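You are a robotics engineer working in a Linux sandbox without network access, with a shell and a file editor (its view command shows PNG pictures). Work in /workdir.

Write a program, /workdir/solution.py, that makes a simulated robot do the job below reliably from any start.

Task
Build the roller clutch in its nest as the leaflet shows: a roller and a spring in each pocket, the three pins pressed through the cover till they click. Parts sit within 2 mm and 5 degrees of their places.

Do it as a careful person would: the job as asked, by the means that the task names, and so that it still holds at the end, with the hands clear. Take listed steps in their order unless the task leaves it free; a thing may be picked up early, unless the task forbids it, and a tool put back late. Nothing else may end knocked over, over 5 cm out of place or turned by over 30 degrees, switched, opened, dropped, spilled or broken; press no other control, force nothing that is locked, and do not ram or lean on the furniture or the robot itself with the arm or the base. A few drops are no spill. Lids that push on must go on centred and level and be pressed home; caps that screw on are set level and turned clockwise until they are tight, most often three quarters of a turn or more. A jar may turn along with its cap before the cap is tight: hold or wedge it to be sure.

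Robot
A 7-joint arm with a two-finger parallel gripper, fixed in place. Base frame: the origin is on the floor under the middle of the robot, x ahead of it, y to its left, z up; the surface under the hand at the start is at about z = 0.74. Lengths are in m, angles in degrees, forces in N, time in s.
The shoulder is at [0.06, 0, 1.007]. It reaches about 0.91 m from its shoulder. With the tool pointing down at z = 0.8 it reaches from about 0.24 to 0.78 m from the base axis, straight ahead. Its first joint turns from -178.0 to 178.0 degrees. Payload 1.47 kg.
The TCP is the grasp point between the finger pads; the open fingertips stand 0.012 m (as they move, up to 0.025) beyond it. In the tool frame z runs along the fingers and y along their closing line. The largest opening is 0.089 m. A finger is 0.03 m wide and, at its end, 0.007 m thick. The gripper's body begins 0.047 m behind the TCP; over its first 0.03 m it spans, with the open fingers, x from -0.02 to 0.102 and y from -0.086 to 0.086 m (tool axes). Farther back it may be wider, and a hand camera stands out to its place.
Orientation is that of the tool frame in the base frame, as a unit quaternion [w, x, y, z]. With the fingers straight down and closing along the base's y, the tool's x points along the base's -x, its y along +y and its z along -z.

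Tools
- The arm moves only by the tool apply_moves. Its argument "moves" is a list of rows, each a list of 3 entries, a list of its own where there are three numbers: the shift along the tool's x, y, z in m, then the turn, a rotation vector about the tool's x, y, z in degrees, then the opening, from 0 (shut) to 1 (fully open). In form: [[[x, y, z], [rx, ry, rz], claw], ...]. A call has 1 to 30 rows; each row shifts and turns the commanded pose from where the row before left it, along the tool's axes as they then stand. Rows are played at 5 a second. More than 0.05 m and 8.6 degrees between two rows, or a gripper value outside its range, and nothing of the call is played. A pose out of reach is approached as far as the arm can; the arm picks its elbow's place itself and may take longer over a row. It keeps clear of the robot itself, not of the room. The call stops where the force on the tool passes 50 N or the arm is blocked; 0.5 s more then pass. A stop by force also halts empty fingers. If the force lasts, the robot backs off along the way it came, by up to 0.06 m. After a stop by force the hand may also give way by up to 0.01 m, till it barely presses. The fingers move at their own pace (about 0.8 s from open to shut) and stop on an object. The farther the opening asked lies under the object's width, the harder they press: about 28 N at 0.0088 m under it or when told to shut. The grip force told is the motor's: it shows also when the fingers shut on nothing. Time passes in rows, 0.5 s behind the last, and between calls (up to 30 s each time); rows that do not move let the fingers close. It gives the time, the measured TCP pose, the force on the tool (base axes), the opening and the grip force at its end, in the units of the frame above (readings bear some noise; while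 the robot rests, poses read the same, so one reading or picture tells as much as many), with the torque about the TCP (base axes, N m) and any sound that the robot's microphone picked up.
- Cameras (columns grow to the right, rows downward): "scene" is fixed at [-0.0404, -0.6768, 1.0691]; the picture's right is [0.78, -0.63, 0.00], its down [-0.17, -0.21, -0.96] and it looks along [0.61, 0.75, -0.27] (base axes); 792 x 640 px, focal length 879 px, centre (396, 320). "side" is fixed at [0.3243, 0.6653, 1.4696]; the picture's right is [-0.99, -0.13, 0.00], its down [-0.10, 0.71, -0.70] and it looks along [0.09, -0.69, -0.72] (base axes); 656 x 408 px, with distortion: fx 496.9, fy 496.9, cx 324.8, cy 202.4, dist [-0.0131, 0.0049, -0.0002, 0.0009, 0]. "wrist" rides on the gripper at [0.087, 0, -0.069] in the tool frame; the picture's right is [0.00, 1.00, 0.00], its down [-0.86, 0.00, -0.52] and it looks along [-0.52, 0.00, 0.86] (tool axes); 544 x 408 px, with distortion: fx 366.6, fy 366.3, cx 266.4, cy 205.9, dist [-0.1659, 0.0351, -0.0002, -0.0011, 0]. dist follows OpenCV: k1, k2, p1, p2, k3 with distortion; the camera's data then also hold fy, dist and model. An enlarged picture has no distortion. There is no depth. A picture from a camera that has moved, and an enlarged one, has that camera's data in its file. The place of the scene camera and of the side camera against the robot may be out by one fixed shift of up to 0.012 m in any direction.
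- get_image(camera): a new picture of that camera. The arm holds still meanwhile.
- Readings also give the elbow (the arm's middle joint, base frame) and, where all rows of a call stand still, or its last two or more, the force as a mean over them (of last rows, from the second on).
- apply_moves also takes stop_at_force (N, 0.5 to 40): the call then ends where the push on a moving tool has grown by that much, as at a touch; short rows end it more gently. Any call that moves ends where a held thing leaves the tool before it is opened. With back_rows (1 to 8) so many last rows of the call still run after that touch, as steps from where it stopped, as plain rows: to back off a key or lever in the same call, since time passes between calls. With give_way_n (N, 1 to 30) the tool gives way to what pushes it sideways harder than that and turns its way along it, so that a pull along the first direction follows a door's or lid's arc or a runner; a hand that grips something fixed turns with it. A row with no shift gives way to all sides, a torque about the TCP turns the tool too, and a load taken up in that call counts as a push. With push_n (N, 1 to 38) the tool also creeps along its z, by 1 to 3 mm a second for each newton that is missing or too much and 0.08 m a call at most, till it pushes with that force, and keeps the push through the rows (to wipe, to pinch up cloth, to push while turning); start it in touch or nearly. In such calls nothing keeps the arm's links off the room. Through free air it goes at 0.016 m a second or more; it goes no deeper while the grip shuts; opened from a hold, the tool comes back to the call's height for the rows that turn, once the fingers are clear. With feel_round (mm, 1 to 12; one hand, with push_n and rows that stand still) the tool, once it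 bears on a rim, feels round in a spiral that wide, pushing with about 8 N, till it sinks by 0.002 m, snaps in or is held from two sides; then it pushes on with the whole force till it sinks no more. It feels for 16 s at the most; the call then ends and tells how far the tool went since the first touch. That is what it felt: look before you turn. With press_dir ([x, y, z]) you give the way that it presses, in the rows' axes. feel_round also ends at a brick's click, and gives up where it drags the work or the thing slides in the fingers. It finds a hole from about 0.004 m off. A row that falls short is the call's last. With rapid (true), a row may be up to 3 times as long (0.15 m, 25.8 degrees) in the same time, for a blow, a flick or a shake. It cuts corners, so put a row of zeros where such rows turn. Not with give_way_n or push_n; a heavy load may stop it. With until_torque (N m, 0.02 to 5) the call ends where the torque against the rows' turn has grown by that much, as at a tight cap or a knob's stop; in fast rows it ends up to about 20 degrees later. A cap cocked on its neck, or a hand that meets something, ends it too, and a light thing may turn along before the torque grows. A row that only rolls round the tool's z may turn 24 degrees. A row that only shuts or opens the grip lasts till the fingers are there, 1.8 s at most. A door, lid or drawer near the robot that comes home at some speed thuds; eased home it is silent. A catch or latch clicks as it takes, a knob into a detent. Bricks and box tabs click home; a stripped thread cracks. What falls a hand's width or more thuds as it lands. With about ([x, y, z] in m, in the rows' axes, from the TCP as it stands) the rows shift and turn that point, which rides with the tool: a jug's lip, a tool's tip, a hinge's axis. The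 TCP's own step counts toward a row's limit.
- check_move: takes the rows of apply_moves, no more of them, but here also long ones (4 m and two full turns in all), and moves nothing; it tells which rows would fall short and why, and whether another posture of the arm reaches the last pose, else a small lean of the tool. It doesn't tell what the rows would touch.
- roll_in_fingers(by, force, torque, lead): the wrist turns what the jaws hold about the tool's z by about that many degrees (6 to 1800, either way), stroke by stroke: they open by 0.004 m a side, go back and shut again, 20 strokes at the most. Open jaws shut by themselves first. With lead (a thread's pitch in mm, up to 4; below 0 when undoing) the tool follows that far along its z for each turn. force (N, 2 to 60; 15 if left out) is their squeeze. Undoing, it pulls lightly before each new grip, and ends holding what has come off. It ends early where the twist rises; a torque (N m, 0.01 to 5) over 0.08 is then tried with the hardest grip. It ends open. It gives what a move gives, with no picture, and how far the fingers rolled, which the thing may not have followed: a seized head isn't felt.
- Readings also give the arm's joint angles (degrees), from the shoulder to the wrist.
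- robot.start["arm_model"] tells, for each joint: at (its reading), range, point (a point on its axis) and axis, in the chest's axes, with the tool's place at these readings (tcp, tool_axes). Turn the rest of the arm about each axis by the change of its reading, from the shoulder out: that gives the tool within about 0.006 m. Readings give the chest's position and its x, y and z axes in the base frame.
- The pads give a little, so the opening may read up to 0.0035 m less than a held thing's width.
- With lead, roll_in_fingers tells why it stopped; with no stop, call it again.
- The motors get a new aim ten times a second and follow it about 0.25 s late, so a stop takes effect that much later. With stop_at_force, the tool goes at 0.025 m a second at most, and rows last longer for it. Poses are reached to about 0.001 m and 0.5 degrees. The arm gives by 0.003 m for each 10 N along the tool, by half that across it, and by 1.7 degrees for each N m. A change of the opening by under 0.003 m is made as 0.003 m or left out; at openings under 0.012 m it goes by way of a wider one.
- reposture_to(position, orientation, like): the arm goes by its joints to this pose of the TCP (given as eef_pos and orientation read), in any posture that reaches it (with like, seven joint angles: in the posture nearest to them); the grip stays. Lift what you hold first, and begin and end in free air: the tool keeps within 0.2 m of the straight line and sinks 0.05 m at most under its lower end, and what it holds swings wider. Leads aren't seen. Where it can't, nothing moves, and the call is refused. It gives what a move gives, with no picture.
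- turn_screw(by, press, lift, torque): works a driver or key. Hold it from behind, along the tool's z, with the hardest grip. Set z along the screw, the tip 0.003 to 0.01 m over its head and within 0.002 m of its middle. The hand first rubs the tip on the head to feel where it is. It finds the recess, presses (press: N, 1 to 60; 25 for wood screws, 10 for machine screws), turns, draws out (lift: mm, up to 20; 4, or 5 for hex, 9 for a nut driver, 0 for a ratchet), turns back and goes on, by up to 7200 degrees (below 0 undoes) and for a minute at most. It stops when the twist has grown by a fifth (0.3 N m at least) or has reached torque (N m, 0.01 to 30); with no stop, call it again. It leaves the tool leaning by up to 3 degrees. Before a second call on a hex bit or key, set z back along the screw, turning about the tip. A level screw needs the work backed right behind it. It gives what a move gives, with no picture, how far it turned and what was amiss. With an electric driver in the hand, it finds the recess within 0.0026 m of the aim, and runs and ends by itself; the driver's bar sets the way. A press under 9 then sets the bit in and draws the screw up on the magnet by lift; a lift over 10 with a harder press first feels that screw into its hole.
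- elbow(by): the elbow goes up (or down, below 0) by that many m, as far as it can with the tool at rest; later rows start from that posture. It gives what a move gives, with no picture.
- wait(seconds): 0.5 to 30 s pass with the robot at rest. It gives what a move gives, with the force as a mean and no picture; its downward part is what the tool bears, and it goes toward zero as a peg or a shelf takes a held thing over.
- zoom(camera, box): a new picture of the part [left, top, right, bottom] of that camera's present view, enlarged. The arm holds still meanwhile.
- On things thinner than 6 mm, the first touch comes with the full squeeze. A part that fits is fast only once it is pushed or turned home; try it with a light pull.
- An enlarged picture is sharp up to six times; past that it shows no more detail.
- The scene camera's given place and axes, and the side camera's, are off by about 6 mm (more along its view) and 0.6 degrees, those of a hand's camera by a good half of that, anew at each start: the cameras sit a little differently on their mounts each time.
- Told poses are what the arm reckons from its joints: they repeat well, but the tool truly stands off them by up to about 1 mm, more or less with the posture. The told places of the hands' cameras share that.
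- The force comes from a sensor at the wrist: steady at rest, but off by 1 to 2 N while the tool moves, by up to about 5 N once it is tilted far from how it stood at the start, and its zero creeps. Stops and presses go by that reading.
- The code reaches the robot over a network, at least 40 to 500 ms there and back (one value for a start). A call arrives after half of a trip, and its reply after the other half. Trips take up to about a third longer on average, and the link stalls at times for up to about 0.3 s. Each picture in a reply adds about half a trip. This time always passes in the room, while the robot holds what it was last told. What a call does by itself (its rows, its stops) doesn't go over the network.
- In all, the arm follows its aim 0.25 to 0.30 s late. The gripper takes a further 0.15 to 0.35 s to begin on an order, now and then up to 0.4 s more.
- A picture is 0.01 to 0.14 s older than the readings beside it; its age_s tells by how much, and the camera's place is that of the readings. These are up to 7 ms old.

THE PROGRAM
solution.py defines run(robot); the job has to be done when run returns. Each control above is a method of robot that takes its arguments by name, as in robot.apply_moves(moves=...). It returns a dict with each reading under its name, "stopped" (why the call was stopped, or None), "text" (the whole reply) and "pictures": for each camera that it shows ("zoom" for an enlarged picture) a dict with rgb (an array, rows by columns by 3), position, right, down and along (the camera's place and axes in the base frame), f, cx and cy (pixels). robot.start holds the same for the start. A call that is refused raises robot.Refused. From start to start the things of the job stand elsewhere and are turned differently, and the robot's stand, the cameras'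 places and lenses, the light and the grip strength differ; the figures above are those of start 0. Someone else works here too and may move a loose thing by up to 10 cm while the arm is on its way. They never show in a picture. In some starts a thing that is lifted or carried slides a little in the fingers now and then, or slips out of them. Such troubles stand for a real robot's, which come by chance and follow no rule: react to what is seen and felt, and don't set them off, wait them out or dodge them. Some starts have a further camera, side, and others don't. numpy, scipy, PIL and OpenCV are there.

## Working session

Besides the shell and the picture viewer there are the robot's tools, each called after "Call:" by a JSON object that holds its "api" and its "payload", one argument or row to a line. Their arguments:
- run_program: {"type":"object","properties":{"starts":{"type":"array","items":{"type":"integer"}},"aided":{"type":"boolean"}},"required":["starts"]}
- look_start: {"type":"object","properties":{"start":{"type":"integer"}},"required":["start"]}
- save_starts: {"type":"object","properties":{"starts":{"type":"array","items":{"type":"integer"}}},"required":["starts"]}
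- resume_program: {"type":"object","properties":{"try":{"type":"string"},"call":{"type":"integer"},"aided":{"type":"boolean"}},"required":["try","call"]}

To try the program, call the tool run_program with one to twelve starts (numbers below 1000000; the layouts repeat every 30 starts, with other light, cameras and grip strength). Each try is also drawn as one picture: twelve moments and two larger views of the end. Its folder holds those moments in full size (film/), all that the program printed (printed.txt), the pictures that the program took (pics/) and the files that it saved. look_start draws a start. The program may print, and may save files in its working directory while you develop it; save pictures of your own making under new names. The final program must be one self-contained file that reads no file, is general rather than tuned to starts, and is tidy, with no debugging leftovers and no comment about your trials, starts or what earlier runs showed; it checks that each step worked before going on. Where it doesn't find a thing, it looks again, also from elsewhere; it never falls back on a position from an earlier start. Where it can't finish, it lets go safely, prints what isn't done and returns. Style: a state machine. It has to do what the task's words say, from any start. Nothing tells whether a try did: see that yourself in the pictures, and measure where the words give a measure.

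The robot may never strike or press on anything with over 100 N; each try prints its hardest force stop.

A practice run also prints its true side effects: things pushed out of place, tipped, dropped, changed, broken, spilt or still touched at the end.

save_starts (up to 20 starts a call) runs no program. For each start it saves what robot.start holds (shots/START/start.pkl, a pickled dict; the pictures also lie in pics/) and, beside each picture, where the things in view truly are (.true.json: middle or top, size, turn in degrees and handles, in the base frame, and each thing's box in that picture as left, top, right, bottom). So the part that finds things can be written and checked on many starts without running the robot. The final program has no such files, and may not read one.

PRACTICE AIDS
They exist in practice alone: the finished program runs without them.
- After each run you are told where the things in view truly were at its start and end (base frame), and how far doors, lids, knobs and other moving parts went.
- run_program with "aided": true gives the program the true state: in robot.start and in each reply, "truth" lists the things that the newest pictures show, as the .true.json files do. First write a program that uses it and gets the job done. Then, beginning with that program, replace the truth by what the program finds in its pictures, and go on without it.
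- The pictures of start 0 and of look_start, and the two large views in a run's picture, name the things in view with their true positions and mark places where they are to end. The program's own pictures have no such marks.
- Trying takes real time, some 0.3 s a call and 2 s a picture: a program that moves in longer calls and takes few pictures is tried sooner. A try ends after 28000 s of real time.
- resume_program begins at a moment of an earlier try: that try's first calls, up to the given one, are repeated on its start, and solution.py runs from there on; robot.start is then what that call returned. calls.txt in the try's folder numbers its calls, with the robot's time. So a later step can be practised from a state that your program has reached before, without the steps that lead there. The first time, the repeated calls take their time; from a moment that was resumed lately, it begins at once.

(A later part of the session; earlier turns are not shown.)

```bash
cd /workdir && cat src/d_arm.py src/e_find.py src/f_map.py
```

```text
# ---------------------------------------------------------------- the arm and the hand

FULL_OPENING = 89.0
SIDE_STIFFNESS = 5.0     # N for each mm that the tool is held aside from its aim
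STILL = [[0, 0, 0], [0, 0, 0]]


class Mishap(Exception):
    """A step did not go as meant; the job looks again and retries."""


def fingertip(width):
    """How far the fingertips stand beyond the TCP at this opening."""
    return np.sqrt(55 ** 2 - (width / 2 - 9) ** 2) - 29.4


def hand_boxes(width):
    """The hand as boxes (low corner, high corner) in the tool frame, the fingers first."""
    half, tip = width / 2, fingertip(width)
    side = [((-15.5, half, tip - 55), (15.5, half + 7, tip)), ((-8.5, half, tip - 55), (8.5, half + 14, tip - 8)),
            ((-18, 0, -77), (18, half + 42, tip - 55))]
    mirrored = [((a[0], -b[1], a[2]), (b[0], -a[1], b[2])) for a, b in side]
    body = [((-20, -45, -77), (102, 45, -47)), ((-42, -52, -150), (105, 52, -77)), ((-55, -55, -290), (55, 55, -150))]
    return [box for pair in zip(side, mirrored) for box in pair] + body


def within_reach(pose):
    """Whether the arm gets there with its elbow bent and its last joint clear of its stops."""
    yaw, pitch, _ = tool_angles(pose)
    along = pose.axes[:, 2]
    wrist = pose.p - 247 * along - SHOULDER
    outward = wrist - (wrist @ along) * along
    wrist = wrist - 76 * outward / np.linalg.norm(outward)
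    return 170 + 0.9 * max(pitch, 0) < np.linalg.norm(wrist) < 632 and abs(wrap(yaw - bearing(pose.p))) < 130 - abs(pitch)


class Arm:
    """Moves the tool to poses in the bench's frame and keeps track of what was commanded."""

    def __init__(self, robot):
        self.robot, self.reply = robot, robot.start
        self.origin = ROUGH_BENCH
        self.clicks = 0
        self.aim = self.pose
        self.twist = -robot.start["joint angles"][6]
        self.opening, self.gripped = FULL_OPENING, 0.0
        self.mount_error = Pose()

    @property
    def pose(self):
        w, x, y, z = self.reply["orientation"]
        return Pose(1000 * vec(*self.reply["eef_pos"]) - self.origin, Rotation.from_quat([x, y, z, w]).as_matrix())

    @property
    def width(self):
        return 1000 * self.reply["grip_width"]

    @property
    def force(self):
        return vec(*self.reply.get("mean force", self.reply["ft_force"]))

    def resume(self):
        """Takes the pose that the arm stands in as the one to go on from."""
        self.aim, self.twist = self.pose, -self.reply["joint angles"][6]

    def play(self, steps, **options):
        """Plays rows; tells whether all of them ran."""
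        claw = float(np.clip(self.opening / FULL_OPENING, 0, 1))
        for first in range(0, len(steps), 30):
            self.reply = self.robot.apply_moves(moves=[[*step, claw] for step in steps[first:first + 30]], **options)
            self.clicks += any(sound in str(self.reply.get("heard")) for sound in ("snap", "click"))
            slipped = self.gripped and (self.width < self.gripped - 4 or "left the tool" in (self.reply["stopped"] or ""))
            if slipped or self.reply["stopped"] or "out of reach" in self.reply["text"]:
                self.resume()
                if slipped:
                    self.gripped = 0.0
                    raise Mishap("the part slipped out of the fingers")
                return False
        return True

    def way(self, start, goal, stride, swing):
        """Poses along an arc round the shoulder that never take the last joint through its stops."""
        def coordinates(pose):
            yaw, pitch, roll = tool_angles(pose)
            return vec(apart(pose.p, SHOULDER), bearing(pose.p), pose.p[2], wrap(yaw - bearing(pose.p)), pitch, roll)

        first, last = coordinates(start), coordinates(goal)
        if start is self.aim:
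            first[3] = self.twist + wrap(first[3] - self.twist)
        way = last - first
        length = np.linalg.norm([way[0], np.radians(way[1]) * max(first[0], last[0]), way[2]])
        count = int(max(length / stride, (np.hypot(way[1] + way[3], way[4]) + abs(way[5])) / swing)) + 1
        return [tool_pose(around_shoulder(radius, angle, z), angle + twist, pitch, roll)
                for radius, angle, z, twist, pitch, roll in np.linspace(first, last, count + 1)[1:]]

    def steps_to(self, goal, stride, swing):
        """The rows to a pose, rounded as the robot rounds them."""
        steps = []
        for pose in self.way(self.aim, goal, stride, swing):
            change = self.aim.inverse() @ pose
            shift = np.round(change.p, 1)
            spin = np.round(Rotation.from_matrix(change.axes).as_rotvec(degrees=True), 1)
            self.aim = self.aim @ Pose(shift, turn(*spin))
            steps.append([(shift / 1000).tolist(), spin.tolist()])
        self.twist = wrap(goal.yaw - bearing(goal.p))
        return steps

    def move(self, *goals, brisk=False, settle=2):
        """Goes through free air by way of these poses."""
        steps = []
        for goal in goals:
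            if np.linalg.norm(goal.p - self.aim.p) > 0.2 or np.abs(goal.axes - self.aim.axes).max() > 0.003:
                steps += self.steps_to(goal, *((80, 20) if brisk else (40, 8))) + [STILL]
        if self.play(steps + [STILL] * (settle - 1), rapid=brisk):
            drift = self.pose.p - self.aim.p
            self.aim = self.aim.shifted(drift - 0.6 * np.clip(drift, -0.8, 0.8))
            return
        if self.reply["stopped"]:
            raise Mishap(f"the move ended early ({self.reply['stopped']})")
        if np.linalg.norm(goals[-1].p - self.aim.p) > 4 or np.abs(goals[-1].axes - self.aim.axes).max() > 0.05:
            raise Mishap("the arm fell short")

    def feel(self, *goals, force, stride=2.0):
        """Goes gently by way of these poses; tells whether it got there without meeting that force."""
        return self.play([step for goal in goals for step in self.steps_to(goal, stride, 2)] + [STILL], stop_at_force=force)

    def give_way(self, unloaded, down=0.0):
        """One short step that yields to the sideways load and goes so far down."""
        sideways = np.clip((self.force - unloaded) * (1, 1, 0) / SIDE_STIFFNESS, -0.6, 0.6)
        self.play(self.steps_to(self.aim.shifted(sideways - down * UP), 5, 5) + [STILL] * 2)

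    def work_down(self, height, unloaded, force):
        """Pushes down to a height with up to that force, letting chamfers guide the tool."""
        while self.pose.p[2] > height and (self.force - unloaded)[2] < force and self.aim.p[2] > height - force:
            self.give_way(unloaded, 1.0 + force / 30)

    def relax(self, unloaded):
        """Sheds a sideways load, which would fling the held part as the fingers open."""
        for _ in range(4):
            if apart(self.force, unloaded) > 1.1:
                self.give_way(unloaded)

    def grip(self, opening):
        self.opening, self.gripped = opening, 0.0
        self.play([STILL] * 3)

    def rise(self, height):
        if self.aim.p[2] < height - 1:
            self.play(self.steps_to(self.aim.shifted((height - self.aim.p[2]) * UP), 30, 8))

    def raise_elbow(self):
        """Brings the elbow back up where it has drifted sideways, which uses up the last joint's range."""
        elbow = 1000 * vec(*self.reply["elbow"]) - self.origin - SHOULDER
        if abs(elbow @ toward(bearing(self.aim.p) + 90)) > 110:
            self.reply = self.robot.elbow(by=0.3)
            self.resume()

    def unwind(self):
        """Takes the arm to its plain posture, high over the bench, where its joints have wound up."""
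        joints = self.reply["joint angles"]
        if max(abs(joints[2]), abs(joints[4])) > 70:
            self.rise(270)
            angle = float(np.clip(bearing(self.aim.p), -30, 30))
            goal = tool_pose(around_shoulder(400, angle, 280), angle)
            x, y, z, w = Rotation.from_matrix(goal.axes).as_quat().tolist()
            self.reply = self.robot.reposture_to(position=((goal.p + self.origin) / 1000).tolist(), orientation=[w, x, y, z],
                                                 like=[angle, -25, 0, 135, 0, 70, 0])
            self.resume()
        self.raise_elbow()

    def zoom(self, box):
        reply = self.robot.zoom(camera="wrist", box=[int(round(edge)) for edge in box])
        view = View(reply["pictures"]["zoom"], self.mount_error, self.origin)
        for box in hand_boxes(self.width)[:6]:
            view.hide(view.tool(list(product(*zip(*box)))))
        return view

    def look_at(self, point, span):
        """A picture that shows `span` mm to each side of a point."""
        q = (self.pose @ MOUNT @ self.mount_error).inverse()(point)
        slant = q[:2] / q[2]
        pixel = vec(266.4, 205.9) + 366.6 * slant * (1 - 0.166 * slant @ slant)
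        half = np.clip(366.6 * span / q[2], 34, 204) * vec(4 / 3, 1)
        centre = np.clip(pixel, half, vec(544, 408) - half)
        return self.zoom([*(centre - half), *(centre + half)])


def camera_over(point, yaw, pitch):
    """The tool pose that puts the camera at that point."""
    return tool_pose(point, yaw, pitch) @ Pose(-MOUNT.p)


# ---------------------------------------------------------------- finding the parts

SMALL = ("roller", "spring", "pin")
MIRROR = np.diag([1.0, -1.0, 1.0])      # a spring that stands on its other end looks like its mirror image
CELL, CORNER, CELLS = 2.0, vec(120, -900), (450, 900)
GRID = np.dstack([*(np.indices(CELLS) * CELL + CORNER[:, None, None]), np.zeros(CELLS)])


@dataclass(eq=False)
class Part:
    kind: str
    pose: Pose
    score: float = 0.0

    @property
    def shape(self):
        return SHAPES[self.kind]

    @property
    def middle(self):
        return self.pose(self.shape.middle)

    @property
    def corners(self):
        return self.pose(self.shape.hull)

    @property
    def level(self):
        """The height of its lowest point."""
        return self.corners[:, 2].min()

    @property
    def upright(self):
        tilt = self.pose.tilt
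        return (tilt if self.kind in ("pin", "race", "cover") else min(tilt, 180 - tilt)) < 8


def cell_of(points):
    at = np.clip(np.rint((np.asarray(points)[..., :2] - CORNER) / CELL), 0, vec(*CELLS) - 1).astype(int)
    return at[..., 0], at[..., 1]


def level_edges(view, z):
    """A picture's edge pixels laid on a level: places, directions of their normals, and length of each."""
    rows, columns = np.nonzero(view.edge & (view.hidden == 0))
    pixels, angle = np.c_[columns, rows].astype(float), view.normal[rows, columns]
    points = view.onto_level(pixels, z)
    along = view.onto_level(pixels + np.c_[-np.sin(angle), np.cos(angle)], z) - points
    return points, np.arctan2(along[:, 0], -along[:, 1]), np.linalg.norm(along, axis=1)


def peaks(votes, least, spacing, most):
    found = np.argwhere((votes == ndimage.maximum_filter(votes, int(spacing / CELL))) & (votes > least))
    return [GRID[i, j] for i, j in sorted(found, key=lambda at: -votes[at[0], at[1]])[:most]]


def round_spots(views, rims, where):
    """Places where level circles (radius, height) may have their centre."""
    votes = np.zeros(CELLS)
    for view in views:
        tally = np.zeros(CELLS)
        for radius, z in rims:
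            points, angle, length = level_edges(view, z)
            for side in (-radius, radius):
                centres = points[:, :2] + side * np.c_[np.cos(angle), np.sin(angle)]
                np.add.at(tally, cell_of(centres), length / radius)
        votes = np.maximum(votes, cv2.GaussianBlur(tally, (0, 0), 1.2))
    return peaks(votes * where, 0.08, 30, 6)


def small_spots(views, where):
    """Places where edges of all directions crowd together, as they do round a small part."""
    votes = np.zeros(CELLS)
    for view in views:
        points, angle, length = level_edges(view, 12)
        sums = np.zeros((3, *CELLS))
        for layer, weight in zip(sums, (1, np.cos(2 * angle), np.sin(2 * angle))):
            np.add.at(layer, cell_of(points), length * weight)
            layer[:] = cv2.GaussianBlur(layer, (0, 0), 6 / CELL) / CELL ** 2
        votes = np.maximum(votes, sums[0] - np.hypot(sums[1], sums[2]))
    return [spot for spot in peaks(votes, 0.04, 14, 600) if where[cell_of(spot)]]


def attitudes(kind):
    """The ways in which a part of this kind may stand, lean or lie."""
    def spun(axes, period, step):
        return [turn(z=angle) @ axes for angle in range(0, period, step)]

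    level, lying = np.eye(3), turn(y=90)
    if kind == "roller":
        return [level] + spun(lying, 180, 20) + spun(turn(y=50), 360, 45)
    if kind == "pin":
        return [level, turn(y=180)] + spun(turn(y=84), 360, 20) + spun(turn(y=35), 360, 30) + spun(turn(y=60), 360, 30)
    if kind == "spring":
        return [*spun(level, 180, 15), *spun(MIRROR, 180, 15), *spun(lying, 360, 15), *spun(lying @ turn(z=90), 360, 15)]
    return spun(level, 120, 4) if kind in ("housing", "cover") else [level]


def resting(kind, axes, spot, level):
    """The pose with that attitude whose middle is over `spot` and whose lowest point is on `level`."""
    shape = SHAPES[kind]
    p = spot - axes @ shape.middle
    return Pose((p[0], p[1], level - (shape.hull @ axes[2]).min()), axes)


def seeing(views, point, most=4, margin=6):
    """The pictures that show a point, the most central first."""
    shown = [view for view in views if view.shows(view.project(point), margin * view.scale(point))]
    return sorted(shown, key=lambda view: np.abs(view.project(point) / view.size - 0.5).max())[:most]


def colour_at(views, point, bench_hue):
    """Blueness and brightness (as log ratios) of a small patch, against those of the bench."""
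    shades = []
    for view in views:
        patch = view.project(point + np.array(list(product((-1.5, 0, 1.5), (-1.5, 0, 1.5), (0,)))))
        shades.append((np.median(view.lookup(view.hue, patch)[:, 1]) - bench_hue[1],
                       np.median(view.lookup(view.light, patch)) - np.percentile(view.light[::8, ::8], 65)))
    return np.median(shades, axis=0)


def colour_suits(views, part, bench_hue):
    """Springs are blue, pins have a black head and rollers are grey."""
    blueness, brightness = colour_at(views, part.pose((0, 0, 20.5)) if part.kind == "pin" else part.middle, bench_hue)
    if part.kind == "spring":
        return blueness > 0.35
    return abs(blueness) < 0.3 and (brightness < -0.5 if part.kind == "pin" else brightness > -0.9)


def identify(views, kinds, spot, level, reach, bench_hue=None):
    """The part, of one of these kinds, that best explains the pictures near a spot; None if none does."""
    trials = []
    for kind in kinds:
        stride = 1.5 if reach > 7 or kind not in SMALL else 1.0
        slid = [slide(views, SHAPES[kind], resting(kind, axes, spot, level), reach, stride) for axes in attitudes(kind)]
        for pose, _ in sorted(slid, key=lambda trial: -trial[1])[:5 if kind == "spring" else 3]:
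            part = Part(kind, pose)
            if kind not in SMALL or colour_suits(views, part, bench_hue):
                part.pose, part.score = fit(views, part.shape, pose, STANDING if part.upright else FREE)
                trials.append(part)
    return max(trials, key=lambda part: part.score + 0.06 * part.upright, default=None)


def find_large(views, kind, where):
    """The best match for the housing, ring, race or cover among the places that `where` allows."""
    rims = {"housing": [(50, HOUSING_TOP)], "ring": [(23.7, 8), (17.3, 8)],
            "race": [(20.5, 34), (17.4, 34), (23.7, 20)], "cover": [(50, 6), (28, 17), (21.7, 17)]}[kind]
    found = []
    for spot in round_spots(views, rims, where):
        close = seeing(views, spot + SHAPES[kind].middle, 1 if kind == "housing" else 3)
        if close:
            found.append(identify(close, [kind], spot, PLATE_TOP if kind == "housing" else 0, 3))
    return max(found, key=lambda part: part.score, default=None)


def reconcile(views, poses):
    """The camera's error on its mount, and the housing's pose, that reconcile these sightings of it."""
    marks = circle(45, HOUSING_TOP, count=6)[:, :3]
    seen = [view.camera.inverse()(pose(marks)) for view, pose in zip(views, poses)]

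    def unpack(x):
        return Pose(x[:3], turn(*x[3:6])), Pose(poses[0].p + x[6:9], turn(z=poses[0].yaw + x[9]))

    def misfit(x):
        error, housing = unpack(x)
        gaps = [x[:3] * 0.1, x[3:6] * 0.7]
        for view, q in zip(views, seen):
            model = (view.told @ error).inverse()(housing(marks))
            gaps.append((model[:, :2] / model[:, 2:] * q[:, 2:] - q[:, :2]).ravel())
        return np.concatenate(gaps)

    return unpack(least_squares(misfit, np.zeros(10), loss="soft_l1", f_scale=0.3).x)


# ---------------------------------------------------------------- the map of the bench

def disc(radius):
    size = 2 * int(radius / CELL) + 1
    return cv2.getStructuringElement(cv2.MORPH_ELLIPSE, (size, size))


def grown(mask, by):
    return cv2.dilate(mask.astype(np.uint8), disc(by)) > 0


def shrunk(mask, by):
    return ~grown(~mask, by)


def from_point(p):
    return np.hypot(GRID[..., 0] - p[0], GRID[..., 1] - p[1])


class Bench:
    """Where the bench top is bare, and how high the fixed things on it stand."""
    LEAFLET_SLOPE, CHUTE_HEIGHT, BEARING_HEIGHT, POST_CIRCLE, POST_HEIGHT = 1.75, 60.0, 30.0, 64.0, 26.0

    def __init__(self, housing, views):
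        self.housing = housing
        self.hue = np.median(np.vstack([view.hue[::8, ::8].reshape(-1, 2) for view in views]), axis=0)
        self.zone = (np.abs(GRID[..., 1] - housing.p[1]) < 520) & (GRID[..., 0] > 230)
        self.bare, self.wood, self.blue, self.brass = (np.zeros(CELLS, bool) for _ in range(4))
        self.heights = np.zeros(CELLS)

    def learn(self, views):
        """Sorts what the pictures show by its hue: bare bench, wooden trays, the blue tray, the nest's brass posts."""
        for view in views:
            greenness, blueness = cv2.split(cv2.blur(view.hue - self.hue, (5, 5)))
            even = (view.slope < max(0.03, 2.5 * view.faint)) & (view.rgb.max(2) < 254)
            bare = even & (np.abs(greenness) < 0.017) & (np.abs(blueness) < 0.04)
            bare = cv2.morphologyEx(bare.astype(np.uint8), cv2.MORPH_OPEN, np.ones((7, 7), np.uint8)) > 0
            for layer, mask, z in ((self.bare, bare, 0), (self.blue, blueness > 0.4, PLATE_TOP),
                                   (self.wood, (blueness < -0.25) & (blueness > -0.8), PLATE_TOP),
                                   (self.brass, blueness < -0.6, self.POST_HEIGHT)):
                pixels = view.project(GRID + z * UP)
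                layer |= view.shows(pixels) & view.lookup(mask, pixels)

    def settle(self, parts):
        """Works out the heights, leaving out the loose parts."""
        for part in parts:
            if part.kind not in SMALL:
                self.bare |= from_point(part.pose.p) < part.shape.radius + 3
        labels = ndimage.label(shrunk(self.bare, 2))[0]
        bare = grown(labels == np.bincount(labels[labels > 0]).argmax(), 10) & self.bare
        taken = grown(shrunk(~bare, 16), 22) & ~bare
        trays = grown(shrunk(grown(self.wood, 8), 20), 22)
        bearings = grown(shrunk(grown(self.blue, 24), 44), 30)
        radius = from_point(self.housing.p)
        unknown = grown(shrunk(taken & ~trays & ~bearings & (radius > 102), 12), 16) & taken
        behind = unknown & (GRID[..., 0] > self.housing.p[0] + 100)
        depth = np.cumsum(behind, axis=0)
        depth -= np.maximum.accumulate(np.where(behind, 0, depth), axis=0)
        self.heights = np.select(
            [radius < 51, grown(self.brass, 2) & (radius < self.POST_CIRCLE), behind, unknown, taken & bearings, taken],
            [HOUSING_TOP, self.POST_HEIGHT, np.minimum(13 + self.LEAFLET_SLOPE * CELL * depth, 240),
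             self.CHUTE_HEIGHT, self.BEARING_HEIGHT, PLATE_TOP])

    def with_parts(self, parts):
        heights = self.heights.astype(np.float32)
        for part in parts:
            corners = part.corners
            footprint = np.zeros(CELLS, np.uint8)
            cv2.fillConvexPoly(footprint, cv2.convexHull(np.int32(np.c_[cell_of(corners)[::-1]])), 1)
            heights = np.maximum(heights, footprint * np.float32(corners[:, 2].max()))
        return heights


def find_on_housing(views, kind, housing, bench_hue):
    """The best match for a part of that kind that has come down on the clutch instead of in its seat."""
    levels = {"pin": (50, 42), "cover": (58, 49), "race": (44, 35)}.get(kind, (44, 37))
    if kind in SMALL:
        spots = [housing.p + 36 * toward(angle) for angle in range(0, 360, 30)]
    else:
        spots = [housing.p + (x, y, 0) for x in (-22, 0, 22) for y in (-22, 0, 22)]
    found = [identify(views, [kind], spot, level, 11, bench_hue) for spot, level in product(spots, levels)]
    return max((part for part in found if part and part.level > min(levels) - 5), key=lambda part: part.score, default=None)


def find_small(views, bench, larger):
    """All rollers, springs and pins that lie about, the likeliest first."""
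    where = bench.zone & grown(bench.heights <= PLATE_TOP, 10)
    for part in larger + [Part("housing", bench.housing)]:
        where &= from_point(part.pose.p) > part.shape.radius + 2
        for view in views:
            view.hide(part.pose(part.shape.hull * (1.03, 1.03, 1)))
    low = shrunk(bench.heights <= PLATE_TOP, 4)
    on_bench, on_plate = grown(bench.heights == 0, 14), grown(bench.heights == PLATE_TOP, 2)
    found = []
    for spot in small_spots(views, where):
        close = seeing(views, spot + 12 * UP, 3)
        if not close:
            continue
        around = np.array([colour_at(close, spot + (x, y, 12), bench.hue) for x in (-6, 0, 6) for y in (-6, 0, 6)])
        kinds = ["spring"] if around[:, 0].max() > 0.35 else ["roller"] + ["pin"] * int(around[:, 1].min() < -0.5)
        for level, possible in ((0, on_bench), (PLATE_TOP, on_plate)):
            part = identify(close, kinds, spot, level, 9, bench.hue) if possible[cell_of(spot)] else None
            if part and part.score > 0.2 and low[cell_of(part.middle)]:
                part.score -= 0.15 * (bench.heights[cell_of(part.middle)] > 0 and part.kind != "spring")
                found.append(part)
    distinct = []
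    for part in sorted(found, key=lambda part: -part.score):
        if all(apart(part.middle, other.middle) > 11 for other in distinct):
            distinct.append(part)
    return distinct
```

```bash
cd /workdir && cat src/g_plan.py
```

```text
# ---------------------------------------------------------------- choosing grasps

@dataclass
class Hold:
    """How a kind of part is held for fitting it."""
    width: float      # between the pads
    band: tuple       # the heights on the part that the pads can bear on
    tips: tuple       # heights of the fingertips above the part's foot, the best first
    offset: float     # of the part from the middle of the pads, to keep them off the race or the hub
    entered: float    # its foot is in the seat once it is below this height
    pressing: tuple   # opening of the fingers and their greatest force for pressing it home


HOLDS = {
    "ring": Hold(48.0, (0, 8), (2.5,), 0, 43.0, (14, 12)),
    "race": Hold(42.0, (20, 33), (22.5,), 0, 28.0, (30, 15)),
    "cover": Hold(56.6, (6, 17), (8.0,), 0, 47.0, (42, 18)),
    "roller": Hold(12.0, (0, 19), (13.2, 14.7), 7.5, 39.5, (0, 10)),
    "spring": Hold(8.7, (0, 19), (13.2, 14.7), 7.5, 39.5, (0, 8)),
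    "pin": Hold(12.0, (16, 25), (18.0,), 5, 42.3, (0, 36)),
}
STEEPEST, SHALLOWEST = 63.0, -27.0


@dataclass
class Grasp:
    """`purpose` is "fit" (into the clutch), "shift" (to a free spot) or "erect" (stand it up on one)."""
    purpose: str
    p: np.ndarray
    yaw: float
    pitch: float
    width: float
    cost: float
    opening: float = 0.0

    @property
    def tool(self):
        return tool_pose(self.p, self.yaw, self.pitch)


@lru_cache(maxsize=64)
def hand_points(width):
    """Points all over the hand, close together at the fingertips."""
    clouds = []
    for index, (low, high) in enumerate(hand_boxes(width)):
        spacing = (3, 3.5, 8) if index < 4 else (9, 12, 30)
        ticks = [np.linspace(a, b, int((b - a) / step) + 2) for a, b, step in zip(low, high, spacing)]
        clouds.append(np.array(list(product(*ticks))))
    return np.vstack(clouds)


class Obstacles:
    """The map's heights with the loose parts on it, for telling how much room a pose leaves."""
    MARGINS = ((8, 0.0), (4, 0.4), (2, 1.0), (0, 2.5))

    def __init__(self, bench, parts):
        heights = bench.with_parts(parts)
        self.heights = {margin: cv2.dilate(heights, disc(margin)) for margin in (0, 2, 4, 8, 20)}

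    def depth(self, points, margin):
        """How deep each point is in the obstacles once they are widened by a margin."""
        return self.heights[margin][cell_of(points)] - points[..., 2]

    def crowding(self, points):
        """0 with room all round, up to 2.5 for a near miss, and 6 or more for an overlap."""
        for margin, cost in self.MARGINS:
            depth = self.depth(points, margin)
            if depth.max() < -0.7:
                return cost
        return 6 + np.minimum(depth[depth > -0.7] + 1, 10).sum() / 20


def fitting_grasps(part, side):
    """Upright grasps; `side` tells whether the part is to sit on the camera's side of the pads' middle."""
    hold = HOLDS[part.kind]
    yaws = part.pose.yaw + vec(0, 180) if part.kind == "spring" else np.arange(0, 360, 10.0)
    for yaw, (rank, tips) in product(yaws, enumerate(hold.tips)):
        p = part.pose.p - side * hold.offset * toward(yaw)
        p[2] = part.level + tips + fingertip(hold.width)
        yield Grasp("fit", p, yaw, 0.0, hold.width, 0.5 * rank)


def pad_grasps(purpose, point, yaw, pitch, width, cost, floor):
    """Grasps with `point` at various places on the pads that keep the fingertips above `floor`."""
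    axes, slope = tool_pose(point, yaw, pitch).axes, np.radians(pitch)
    for across, back in product((0, -4, -7, -10, -11.5, -13, 4, 7, 10, 11.5, 13), (2, 3.5, 5, 7)):
        if point[2] - back * np.cos(slope) - 15 * abs(np.sin(slope)) - across * np.sin(slope) > floor:
            bite = min(back, 15 - abs(across), 5)
            p = point - axes @ (across, 0, fingertip(width) - back)
            yield Grasp(purpose, p, yaw, pitch, width, cost + 0.25 * (5 - bite) + 0.01 * abs(across))


def width_along(part, yaw):
    if part.kind == "spring" or abs(part.pose.axes[:, 2] @ toward(yaw + 90)) > 0.7:
        return float(np.ptp(part.corners @ toward(yaw + 90)))
    return HOLDS[part.kind].width


def shifting_grasps(part):
    """Grasps, leaning outward if need be, for taking a part elsewhere just as it stands or lies."""
    hold, level = HOLDS[part.kind], part.level
    if part.upright:
        point, floor = part.middle + (part.shape.height / 2 - 3.5) * UP, level + (hold.band[0] if part.kind != "pin" else 0) + 1.2
        yaws = part.pose.yaw + np.arange(0, 360, 90.0) if part.kind == "spring" else np.arange(0, 360, 15.0)
    else:
        point, floor = part.pose((0, 0, np.mean(hold.band))), level + 1.2
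        yaws = heading(part.pose.axes[:, 2]) + np.arange(0, 360, 90.0 if part.pose.tilt > 75 else 180.0)
    for yaw, pitch in product(yaws, (0, 10, 20, 30, 40, 50)):
        if pitch == 0 or abs(wrap(yaw - bearing(point))) < 60:
            backward = part.kind != "roller" and toward(yaw) @ part.pose.axes[:, 2] > 0.5
            yield from pad_grasps("shift", point, yaw, pitch, width_along(part, yaw), 3.2 + 0.02 * pitch + backward, floor)


def erecting_grasps(part):
    """Grasps at the upper end of a part that lies or leans, from which a swing of the wrist stands it up."""
    poses = [part.pose]
    if part.kind == "roller":
        poses.append(part.pose @ Pose((0, 0, part.shape.height), turn(y=180)))
    for pose in poses:
        point = pose((0, 0, part.shape.height - (4.5 if part.kind == "pin" else 3.0)))
        for yaw, swing in ((heading(pose.axes[:, 2]) + 180, -pose.tilt), (heading(pose.axes[:, 2]), pose.tilt)):
            width = width_along(part, yaw)
            for pitch in np.arange(SHALLOWEST, STEEPEST + 1, 9.0):
                if not SHALLOWEST - 4 <= pitch + swing <= STEEPEST:
                    continue
                cost = 0.5 + 0.01 * max(abs(pitch), abs(pitch + swing))
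                for grasp in pad_grasps("erect", point, yaw, pitch, width, cost, part.level + 0.9):
                    tips = grasp.tool([(x, 0, fingertip(width)) for x in (-15, 15)])
                    if pose.inverse()(tips)[:, 2].min() > 0:
                        yield grasp


def best_grasp(part, side, obstacles, shunned, liked_yaw):
    """The cheapest grasp within reach; ones like those in `shunned` have failed before."""
    grasps = list(shifting_grasps(part))
    if part.upright:
        grasps += fitting_grasps(part, side)
    elif part.kind in SMALL:
        grasps += erecting_grasps(part)
    for grasp in grasps:
        grasp.cost += abs(wrap(grasp.yaw - bearing(grasp.p))) * (1 + abs(grasp.pitch) / 5) / 300
        grasp.cost += min(abs(wrap(grasp.yaw - liked_yaw)), 40) / 200
        grasp.cost += 4 * sum(apart(grasp.p, old.p) < 40 and abs(wrap(grasp.yaw - old.yaw)) < 25
                              and grasp.purpose == old.purpose for old in shunned)
    best, least = None, 16.0
    for grasp in sorted(grasps, key=lambda grasp: grasp.cost):
        if grasp.cost >= least:
            break
        if not within_reach(grasp.tool) or not within_reach(grasp.tool.shifted(60 * UP)):
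            continue
        for spare, extra in ((10, 0), (5, 0.5)):
            opening = max(round(grasp.width) + spare, 14)
            lift = grasp.tool.axes[:, 2] * (fingertip(grasp.width) - fingertip(opening))
            cost = grasp.cost + extra + obstacles.crowding(grasp.tool(hand_points(opening)) + lift)
            if cost < least:
                best, least, grasp.opening = grasp, cost, opening
    return best


def can_erect(part, obstacles):
    """Whether a lying part points at the shoulder and leaves room for standing it up."""
    if abs(wrap(heading(part.pose.axes[:, 2]) - bearing(part.middle), 180)) > 9:
        return False
    grasps = sorted(erecting_grasps(part), key=lambda grasp: grasp.cost)
    return any(within_reach(grasp.tool.shifted(-10 * toward(grasp.yaw)))
               and obstacles.crowding(grasp.tool(hand_points(22)) + UP) == 0 for grasp in grasps[:12])


def free_spot(part, held, pitch, bench, obstacles):
    """The tool pose, at that pitch, for setting a held part down where the next grasp has room."""
    room = ndimage.distance_transform_edt(obstacles.heights[0] == 0) * CELL - part.shape.radius
    radius = from_point(SHOULDER)
    usable = (room > 30) & (radius > 340) & (radius < 640) & (np.abs(GRID[..., 1] - bench.housing.p[1]) < 400)
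    cost = np.where(usable & (GRID[..., 0] > 300), from_point(part.middle) - 4 * np.minimum(room, 60), np.inf)[::8, ::8]
    spots = GRID[::8, ::8].reshape(-1, 3)[np.argsort(cost, axis=None)[:np.isfinite(cost).sum()]]
    second_best = None
    for spot, twist in product(spots, sorted(range(-120, 121, 15), key=abs)):
        axes = tool_pose(spot, bearing(spot) + twist, pitch).axes @ held.axes
        placed = Part(part.kind, resting(part.kind, axes, spot, 0))
        tool = placed.pose @ held.inverse()
        if not (within_reach(tool) and within_reach(tool.shifted(90 * UP))):
            continue
        if obstacles.crowding(tool(hand_points(round(HOLDS[part.kind].width) + 16)) + 3 * UP) > 0:
            continue
        second_best = second_best or tool
        if placed.upright or part.kind not in SMALL or can_erect(placed, obstacles):
            return tool
    if second_best is None:
        raise Mishap("there is no free spot on the bench")
    return second_best
```

```bash
cd /workdir && sed -n 1,270p src/h_job.py
```

```text
# ---------------------------------------------------------------- the job

@dataclass(eq=False)
class Seat:
    """A place in the clutch, in the housing's frame."""
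    kind: str
    pose: Pose
    rim: float              # the height from which the part is lowered into it
    outward: float = 0.0    # the heading away from the housing's axis
    filled: bool = False    # the part has been seen in it
    felt: bool = False      # the part has been felt to go all the way down
    along: float = 0.0      # how far a roller stands from its place, toward the spring's

    @property
    def done(self):
        return self.filled and self.felt


def leaflet_seats():
    """The seats in the order of the leaflet's steps."""
    seats = [Seat("ring", Pose((0, 0, RING_SEAT)), HOUSING_TOP), Seat("race", Pose((0, 0, POCKET_FLOOR)), HOUSING_TOP)]
    for kind, place in (("roller", (30.4, 0.0, POCKET_FLOOR)), ("spring", (30.7, SPRING_PLACE, POCKET_FLOOR))):
        seats += [Seat(kind, Pose(axes=turn(z=angle)) @ Pose(place), HOUSING_TOP, angle) for angle in range(0, 360, 60)]
    seats.append(Seat("cover", Pose((0, 0, HOUSING_TOP), turn(z=FIRST_HOLE)), POCKET_FLOOR + SHAPES["race"].height))
    for angle in FIRST_HOLE + vec(0, 120, 240):
        foot = PIN_CIRCLE * toward(angle) + (HOUSING_TOP + COVER_PLATE - 16) * UP
        seats.append(Seat("pin", Pose(foot), HOUSING_TOP + COVER_PLATE, angle))
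    return seats


class Job:
    """A state machine: each state is a method that returns the next one, or None at the end."""
    MOST_MISHAPS, MOST_SEARCHES, LOOKING_OPENING = 12, 4, 26

    def __init__(self, robot):
        self.arm = Arm(robot)
        self.seats = leaflet_seats()
        self.housing = self.bench = None
        self.parts, self.shunned = [], []
        self.seat, self.part, self.grasp, self.held = self.seats[0], None, None, None
        self.mishaps = self.searches = self.surveys = self.seen_high = 0
        self.unsure = False

    def run(self):
        state = self.find_housing
        while state:
            try:
                state = state()
            except (Mishap, self.arm.robot.Refused) as trouble:
                print(f"{state.__name__}: {trouble}")
                self.mishaps += 1
                self.unsure = True
                state = self.recover if self.mishaps <= self.MOST_MISHAPS + 3 else None
        missing = [seat.kind for seat in self.seats if not seat.done]
        print("Not done: " + ", ".join(missing) if missing else "The clutch is built.")

    # -- what stands where

    def seats_of(self, *kinds):
        return [seat for seat in self.seats if seat.kind in kinds]

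    def built(self):
        return [Part(seat.kind, self.housing @ seat.pose) for seat in self.seats if seat.filled]

    def obstacles(self):
        return Obstacles(self.bench, [part for part in self.parts if part is not self.part and part.score > 0.28] + self.built())

    def fitting_turn(self):
        """The tool's yaw at the seat that twists the wrist least, and the side of the pads for the part."""
        straight = bearing(self.housing.p)
        if self.seat.kind in SMALL:
            outward = self.housing.yaw + self.seat.outward
            return (outward, -1) if abs(wrap(outward - straight)) < 80 else (outward + 180, 1)
        if self.seat.kind == "cover" and self.held:
            error = (self.housing @ self.seat.pose).yaw - (tool_pose(UP, straight) @ self.held).yaw
            return straight + wrap(error, 120), 0
        return straight, 0

    def righting_pitch(self):
        """The tool's pitch at which the held part stands upright."""
        axis = self.held.axes[:, 2]
        return wrap(np.degrees(np.arctan2(axis[0], -axis[2])), 180 if self.part.kind in ("roller", "ring") else 360)

    def tool_at(self, foot):
        """The tool pose that has the held part upright over its seat with its foot at that height."""
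        tool = tool_pose((0, 0, 0), self.fitting_turn()[0], self.righting_pitch())
        return tool.shifted((*self.housing(self.seat.pose.p)[:2], foot) - (tool @ self.held).p)

    # -- getting about

    def hand_cloud(self):
        """Points on the hand and on what it holds, in the tool frame."""
        points = hand_points(round(max(self.arm.width, self.arm.opening)))
        return np.vstack([points, self.held(self.part.shape.hull)]) if self.held else points

    def above(self, pose, gap, obstacles):
        """That pose, raised as far as needed to keep the hand and its load `gap` above everything."""
        return pose.shifted(max(obstacles.depth(pose(self.hand_cloud()), 8).max() + gap, 0) * UP)

    def travel(self, *goals):
        """Goes up, across by way of these poses and down to the last, clear of everything on the map."""
        arm, obstacles, cloud = self.arm, self.obstacles(), self.hand_cloud()
        stops = [arm.aim, *goals]
        way = [arm.aim] + [pose for start, goal in zip(stops, goals) for pose in arm.way(start, goal, 25, 10)]
        height = max(pose.p[2] + max(obstacles.depth(pose(cloud), 20).max() + 14, 50 - pose(cloud)[:, 2].min()) for pose in way)
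        arm.move(*[pose.shifted(max(height - pose.p[2], 0) * UP) for pose in stops], goals[-1], brisk=not self.held)

    def way_round(self, goal):
        """Poses that bring a small part round the housing to its seat, never over the bore or other pockets."""
        start, centre = self.arm.aim, self.housing.p * (1, 1, 0)
        outward = heading(self.housing(self.seat.pose.p) - centre)
        sweep = wrap(heading(start.p - centre) - outward)
        angles = [outward + np.sign(sweep) * angle for angle in (125, 75, 25) if angle < abs(sweep) - 10]
        first, last = (wrap(pose.yaw - bearing(pose.p)) for pose in (start, goal))
        poses = []
        for angle, twist in zip(angles, np.linspace(first, last, len(angles) + 1)[1:]):
            place = centre + 85 * toward(angle) + goal.p[2] * UP
            poses.append(tool_pose(place, bearing(place) + twist))
        return poses

    def let_go(self, lift):
        self.arm.grip(max(self.arm.width + 7, 16))
        self.held = None
        self.arm.move(self.arm.aim.shifted(lift * UP), settle=1)

    # -- looking

    def sweep(self, radius, pitch, angles):
        """Pictures of strips of the bench from high up."""
        views = []
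        for angle in angles:
            self.arm.move(camera_over(around_shoulder(radius, angle, 340), angle, pitch), brisk=True)
            views += [self.arm.zoom([left, 0, left + 290, 218]) for left in (0, 254)]
        return views

    def look_down(self, twist, pitch, height):
        """A picture of the whole housing from above, with the tool so turned."""
        top, yaw = self.housing((0, 0, HOUSING_TOP)), bearing(self.housing.p) + twist
        pose = camera_over(top + height * (UP + np.tan(np.radians(19 - pitch)) * toward(yaw)), yaw, pitch)
        self.arm.opening = self.LOOKING_OPENING
        self.arm.raise_elbow()
        if self.bench:
            self.travel(self.above(pose, 10, self.obstacles()))
        else:
            self.arm.move(pose, brisk=True)
        return self.arm.look_at(top, 58)

    def locate_housing(self, view):
        """Takes the housing's place from a picture that shows it clearly; it has some play in its nest."""
        view, cover = view.copy(), self.seats_of("cover")[0]
        for part in self.built():
            if part.kind in ("race", "pin"):
                view.hide(part.corners[part.corners[:, 2] > HOUSING_TOP])
        if self.held:
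            view.hide((view.tool @ self.held)(self.part.shape.hull * 1.05))
        shape, within = (SHAPES["cover"], cover.pose) if cover.filled else (SHAPES["housing"], Pose())
        pose, score = match(view, shape, self.housing @ within, 3, STANDING)
        if score > 0.3:
            pose = pose @ within.inverse()
            self.housing = Pose(pose.p * (1, 1, 0), turn(z=pose.yaw))

    def look_into(self, seat, view):
        """Notes whether the seat has its part; `view` shows the housing from straight above."""
        place, hue = self.housing @ seat.pose, self.bench.hue
        if seat.kind in ("roller", "spring"):
            view = self.arm.look_at(place((0, 3, 19)), 16)
        if seat.kind == "roller":
            starts = [(0, along, 0) for along in (0, 2.5, 5, 7.5, 10)]
        else:
            starts = [(0, 0, proud) for proud in ((0, 5, 10) if seat.kind == "pin" else (0,))]
        shape = SHAPES.get(seat.kind + " end", SHAPES[seat.kind])
        play = LEVEL if seat.kind in ("roller", "spring") else STANDING
        pose, score = max((match(view, shape, place @ Pose(start), 1.5, play) for start in starts), key=lambda trial: trial[1])
        error = place.inverse() @ pose
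        if seat.kind == "ring":
            seat.filled = score > 0.4 and colour_at([view], pose((20.5, 0, 8)), hue)[0] < -0.5 and error.p[2] < 4
        elif seat.kind == "spring":
            seat.filled = score > 0.3 and colour_at([view], pose((0, 0, 19)), hue)[0] > 0.4 and apart(error.p, (0, 0)) < 2
        elif seat.kind == "roller":
            seat.filled, seat.along = score > 0.45, error.p[1]
        else:
            seat.filled = score > 0.34 and abs(error.yaw) < (1.8 if seat.kind == "cover" else 180)
        seat.felt = seat.felt and seat.filled

    def inspect(self, yaw, pitch):
        """Measures the chosen part in two close pictures, the tool turned as it will be for the grasp."""
        part, views = self.part, []
        small = part.kind in SMALL
        height = 135 if small else 165
        for slant in (8, 28) if small else (16, 24):
            eye = part.middle + height * (np.cos(np.radians(slant - pitch)) * UP + np.sin(np.radians(slant - pitch)) * toward(yaw))
            pose = self.above(camera_over(eye, yaw, pitch), 10, Obstacles(self.bench, self.parts + self.built()))
            while not within_reach(pose) and apart(pose.p, SHOULDER) > 500:
                pose = pose.shifted(-5 * toward(bearing(pose.p)))
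            self.travel(pose)
            views.append(self.arm.look_at(part.middle, part.shape.radius + 14))
        found = identify(views, [part.kind], part.middle, part.level if part.level > 6 else 0, 6, self.bench.hue)
        if not found or found.score < 0.33 or fit(views[1:], part.shape, found.pose, LEVEL, 0.6)[1] < 0.3:
            return None
        floors = (0, PLATE_TOP, HOUSING_TOP + COVER_PLATE * (part.kind == "pin"))
        self.seen_high = next((found.level - floor for floor in floors if abs(found.level - floor) < 3.5), 0)
        return found.pose.shifted(-self.seen_high * UP)

    def sight_held(self):
        """Looks at the part in the fingers and notes where it has slid or swung; tells whether it was seen."""
        shape, held = self.part.shape, self.held
        view = self.arm.look_at((self.arm.pose @ held)(shape.middle), shape.radius + 12)
        tool = view.tool.shifted(self.seen_high * (self.grasp.tool.axes[2] @ view.tool.axes.T))
        middle = held(shape.middle)
        swung = [Pose(middle, turn(y=angle)) @ held.shifted(-middle) for angle in (0, -8, 8, -16, 16, -28, 28)]
        slid = [slide([view], shape, tool @ pose, 8, 0.8) for pose in swung]
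        pose = max(slid, key=lambda trial: trial[1] + 0.03 * (trial is slid[0]))[0]
        pose, score = fit([view], shape, pose, vec(4, 1, 4, 2, 15, 10), 1.2, tool.axes)
        if score < 0.3:
            return False
        seen, sight = tool.inverse() @ pose, held.p - MOUNT.p
        change = seen @ held.inverse()
        across = np.linalg.norm(np.cross(seen.p - held.p, sight)) / np.linalg.norm(sight)
        if across > 1.7 or np.linalg.norm(seen.p - held.p) > 3.5 or change.tilt > 3.5:
            self.held = seen
        elif self.part.kind == "cover":
            self.held = Pose(held.p, turn(z=change.yaw) @ held.axes)
        return True

    # -- states: getting to know the bench

    def find_housing(self):
        self.arm.opening = self.LOOKING_OPENING
        for radius, angle in product((545, 470, 620), (0, 20, -20)):
            views = self.sweep(radius, 16, [angle]) + [self.arm.zoom([127, 0, 417, 218])]
            found = find_large(views, "housing", GRID[..., 0] < 690)
            if found and found.score > 0.3 and seeing(views, found.pose((0, 0, HOUSING_TOP)), margin=35):
                self.housing = found.pose
                return self.calibrate
        print("The housing is nowhere to be seen.")
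        return self.finish

    def calibrate(self):
        """Finds how the camera sits on the hand by looking at the housing from all sides."""
        views, poses, shape = [], [], SHAPES["housing"]
        self.arm.mount_error = Pose()
        for twist, pitch, height in ((0, 0, 170), (-110, 0, 170), (-70, 30, 150), (0, 30, 150), (70, 30, 150),
                                     (110, 0, 170), (45, 0, 135), (-45, 0, 135)):
            view = self.look_down(twist, pitch, height)
            slid = [slide([view], shape, self.housing @ Pose(axes=turn(z=angle)).shifted(z * UP), 9)
                    for angle, z in product((-2, 0, 2), (-4, 0, 4))]
            pose = max(slid, key=lambda trial: trial[1])[0]
            pose, score = fit([view], shape, fit([view], shape, pose, STANDING, 2.5)[0], STANDING, 1.0)
            if score > 0.3:
                views.append(view)
                poses.append(pose)
                self.housing = pose
        if len(views) < 5:
            raise Mishap("the housing is not clearly seen")
        self.arm.mount_error, self.housing = reconcile(views, poses)
        return self.gauge

    def gauge(self):
        """Touches the top of the housing, and from then on counts heights from the bench under it."""
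        arm, top = self.arm, self.housing((0, 0, HOUSING_TOP))
        arm.opening = 66
        goal = tool_pose(top + fingertip(arm.opening) * UP, bearing(top))
        arm.move(goal.shifted(40 * UP), goal.shifted(5 * UP))
        arm.feel(goal.shifted(-4.5 * UP), force=3, stride=1.0)
        level = arm.pose.p[2] - fingertip(arm.width) - HOUSING_TOP
        arm.move(goal.shifted(60 * UP), settle=1)
        arm.origin = arm.origin + level * UP
        arm.aim, self.housing.p[2] = arm.aim.shifted(-level * UP), 0
        return self.survey
```

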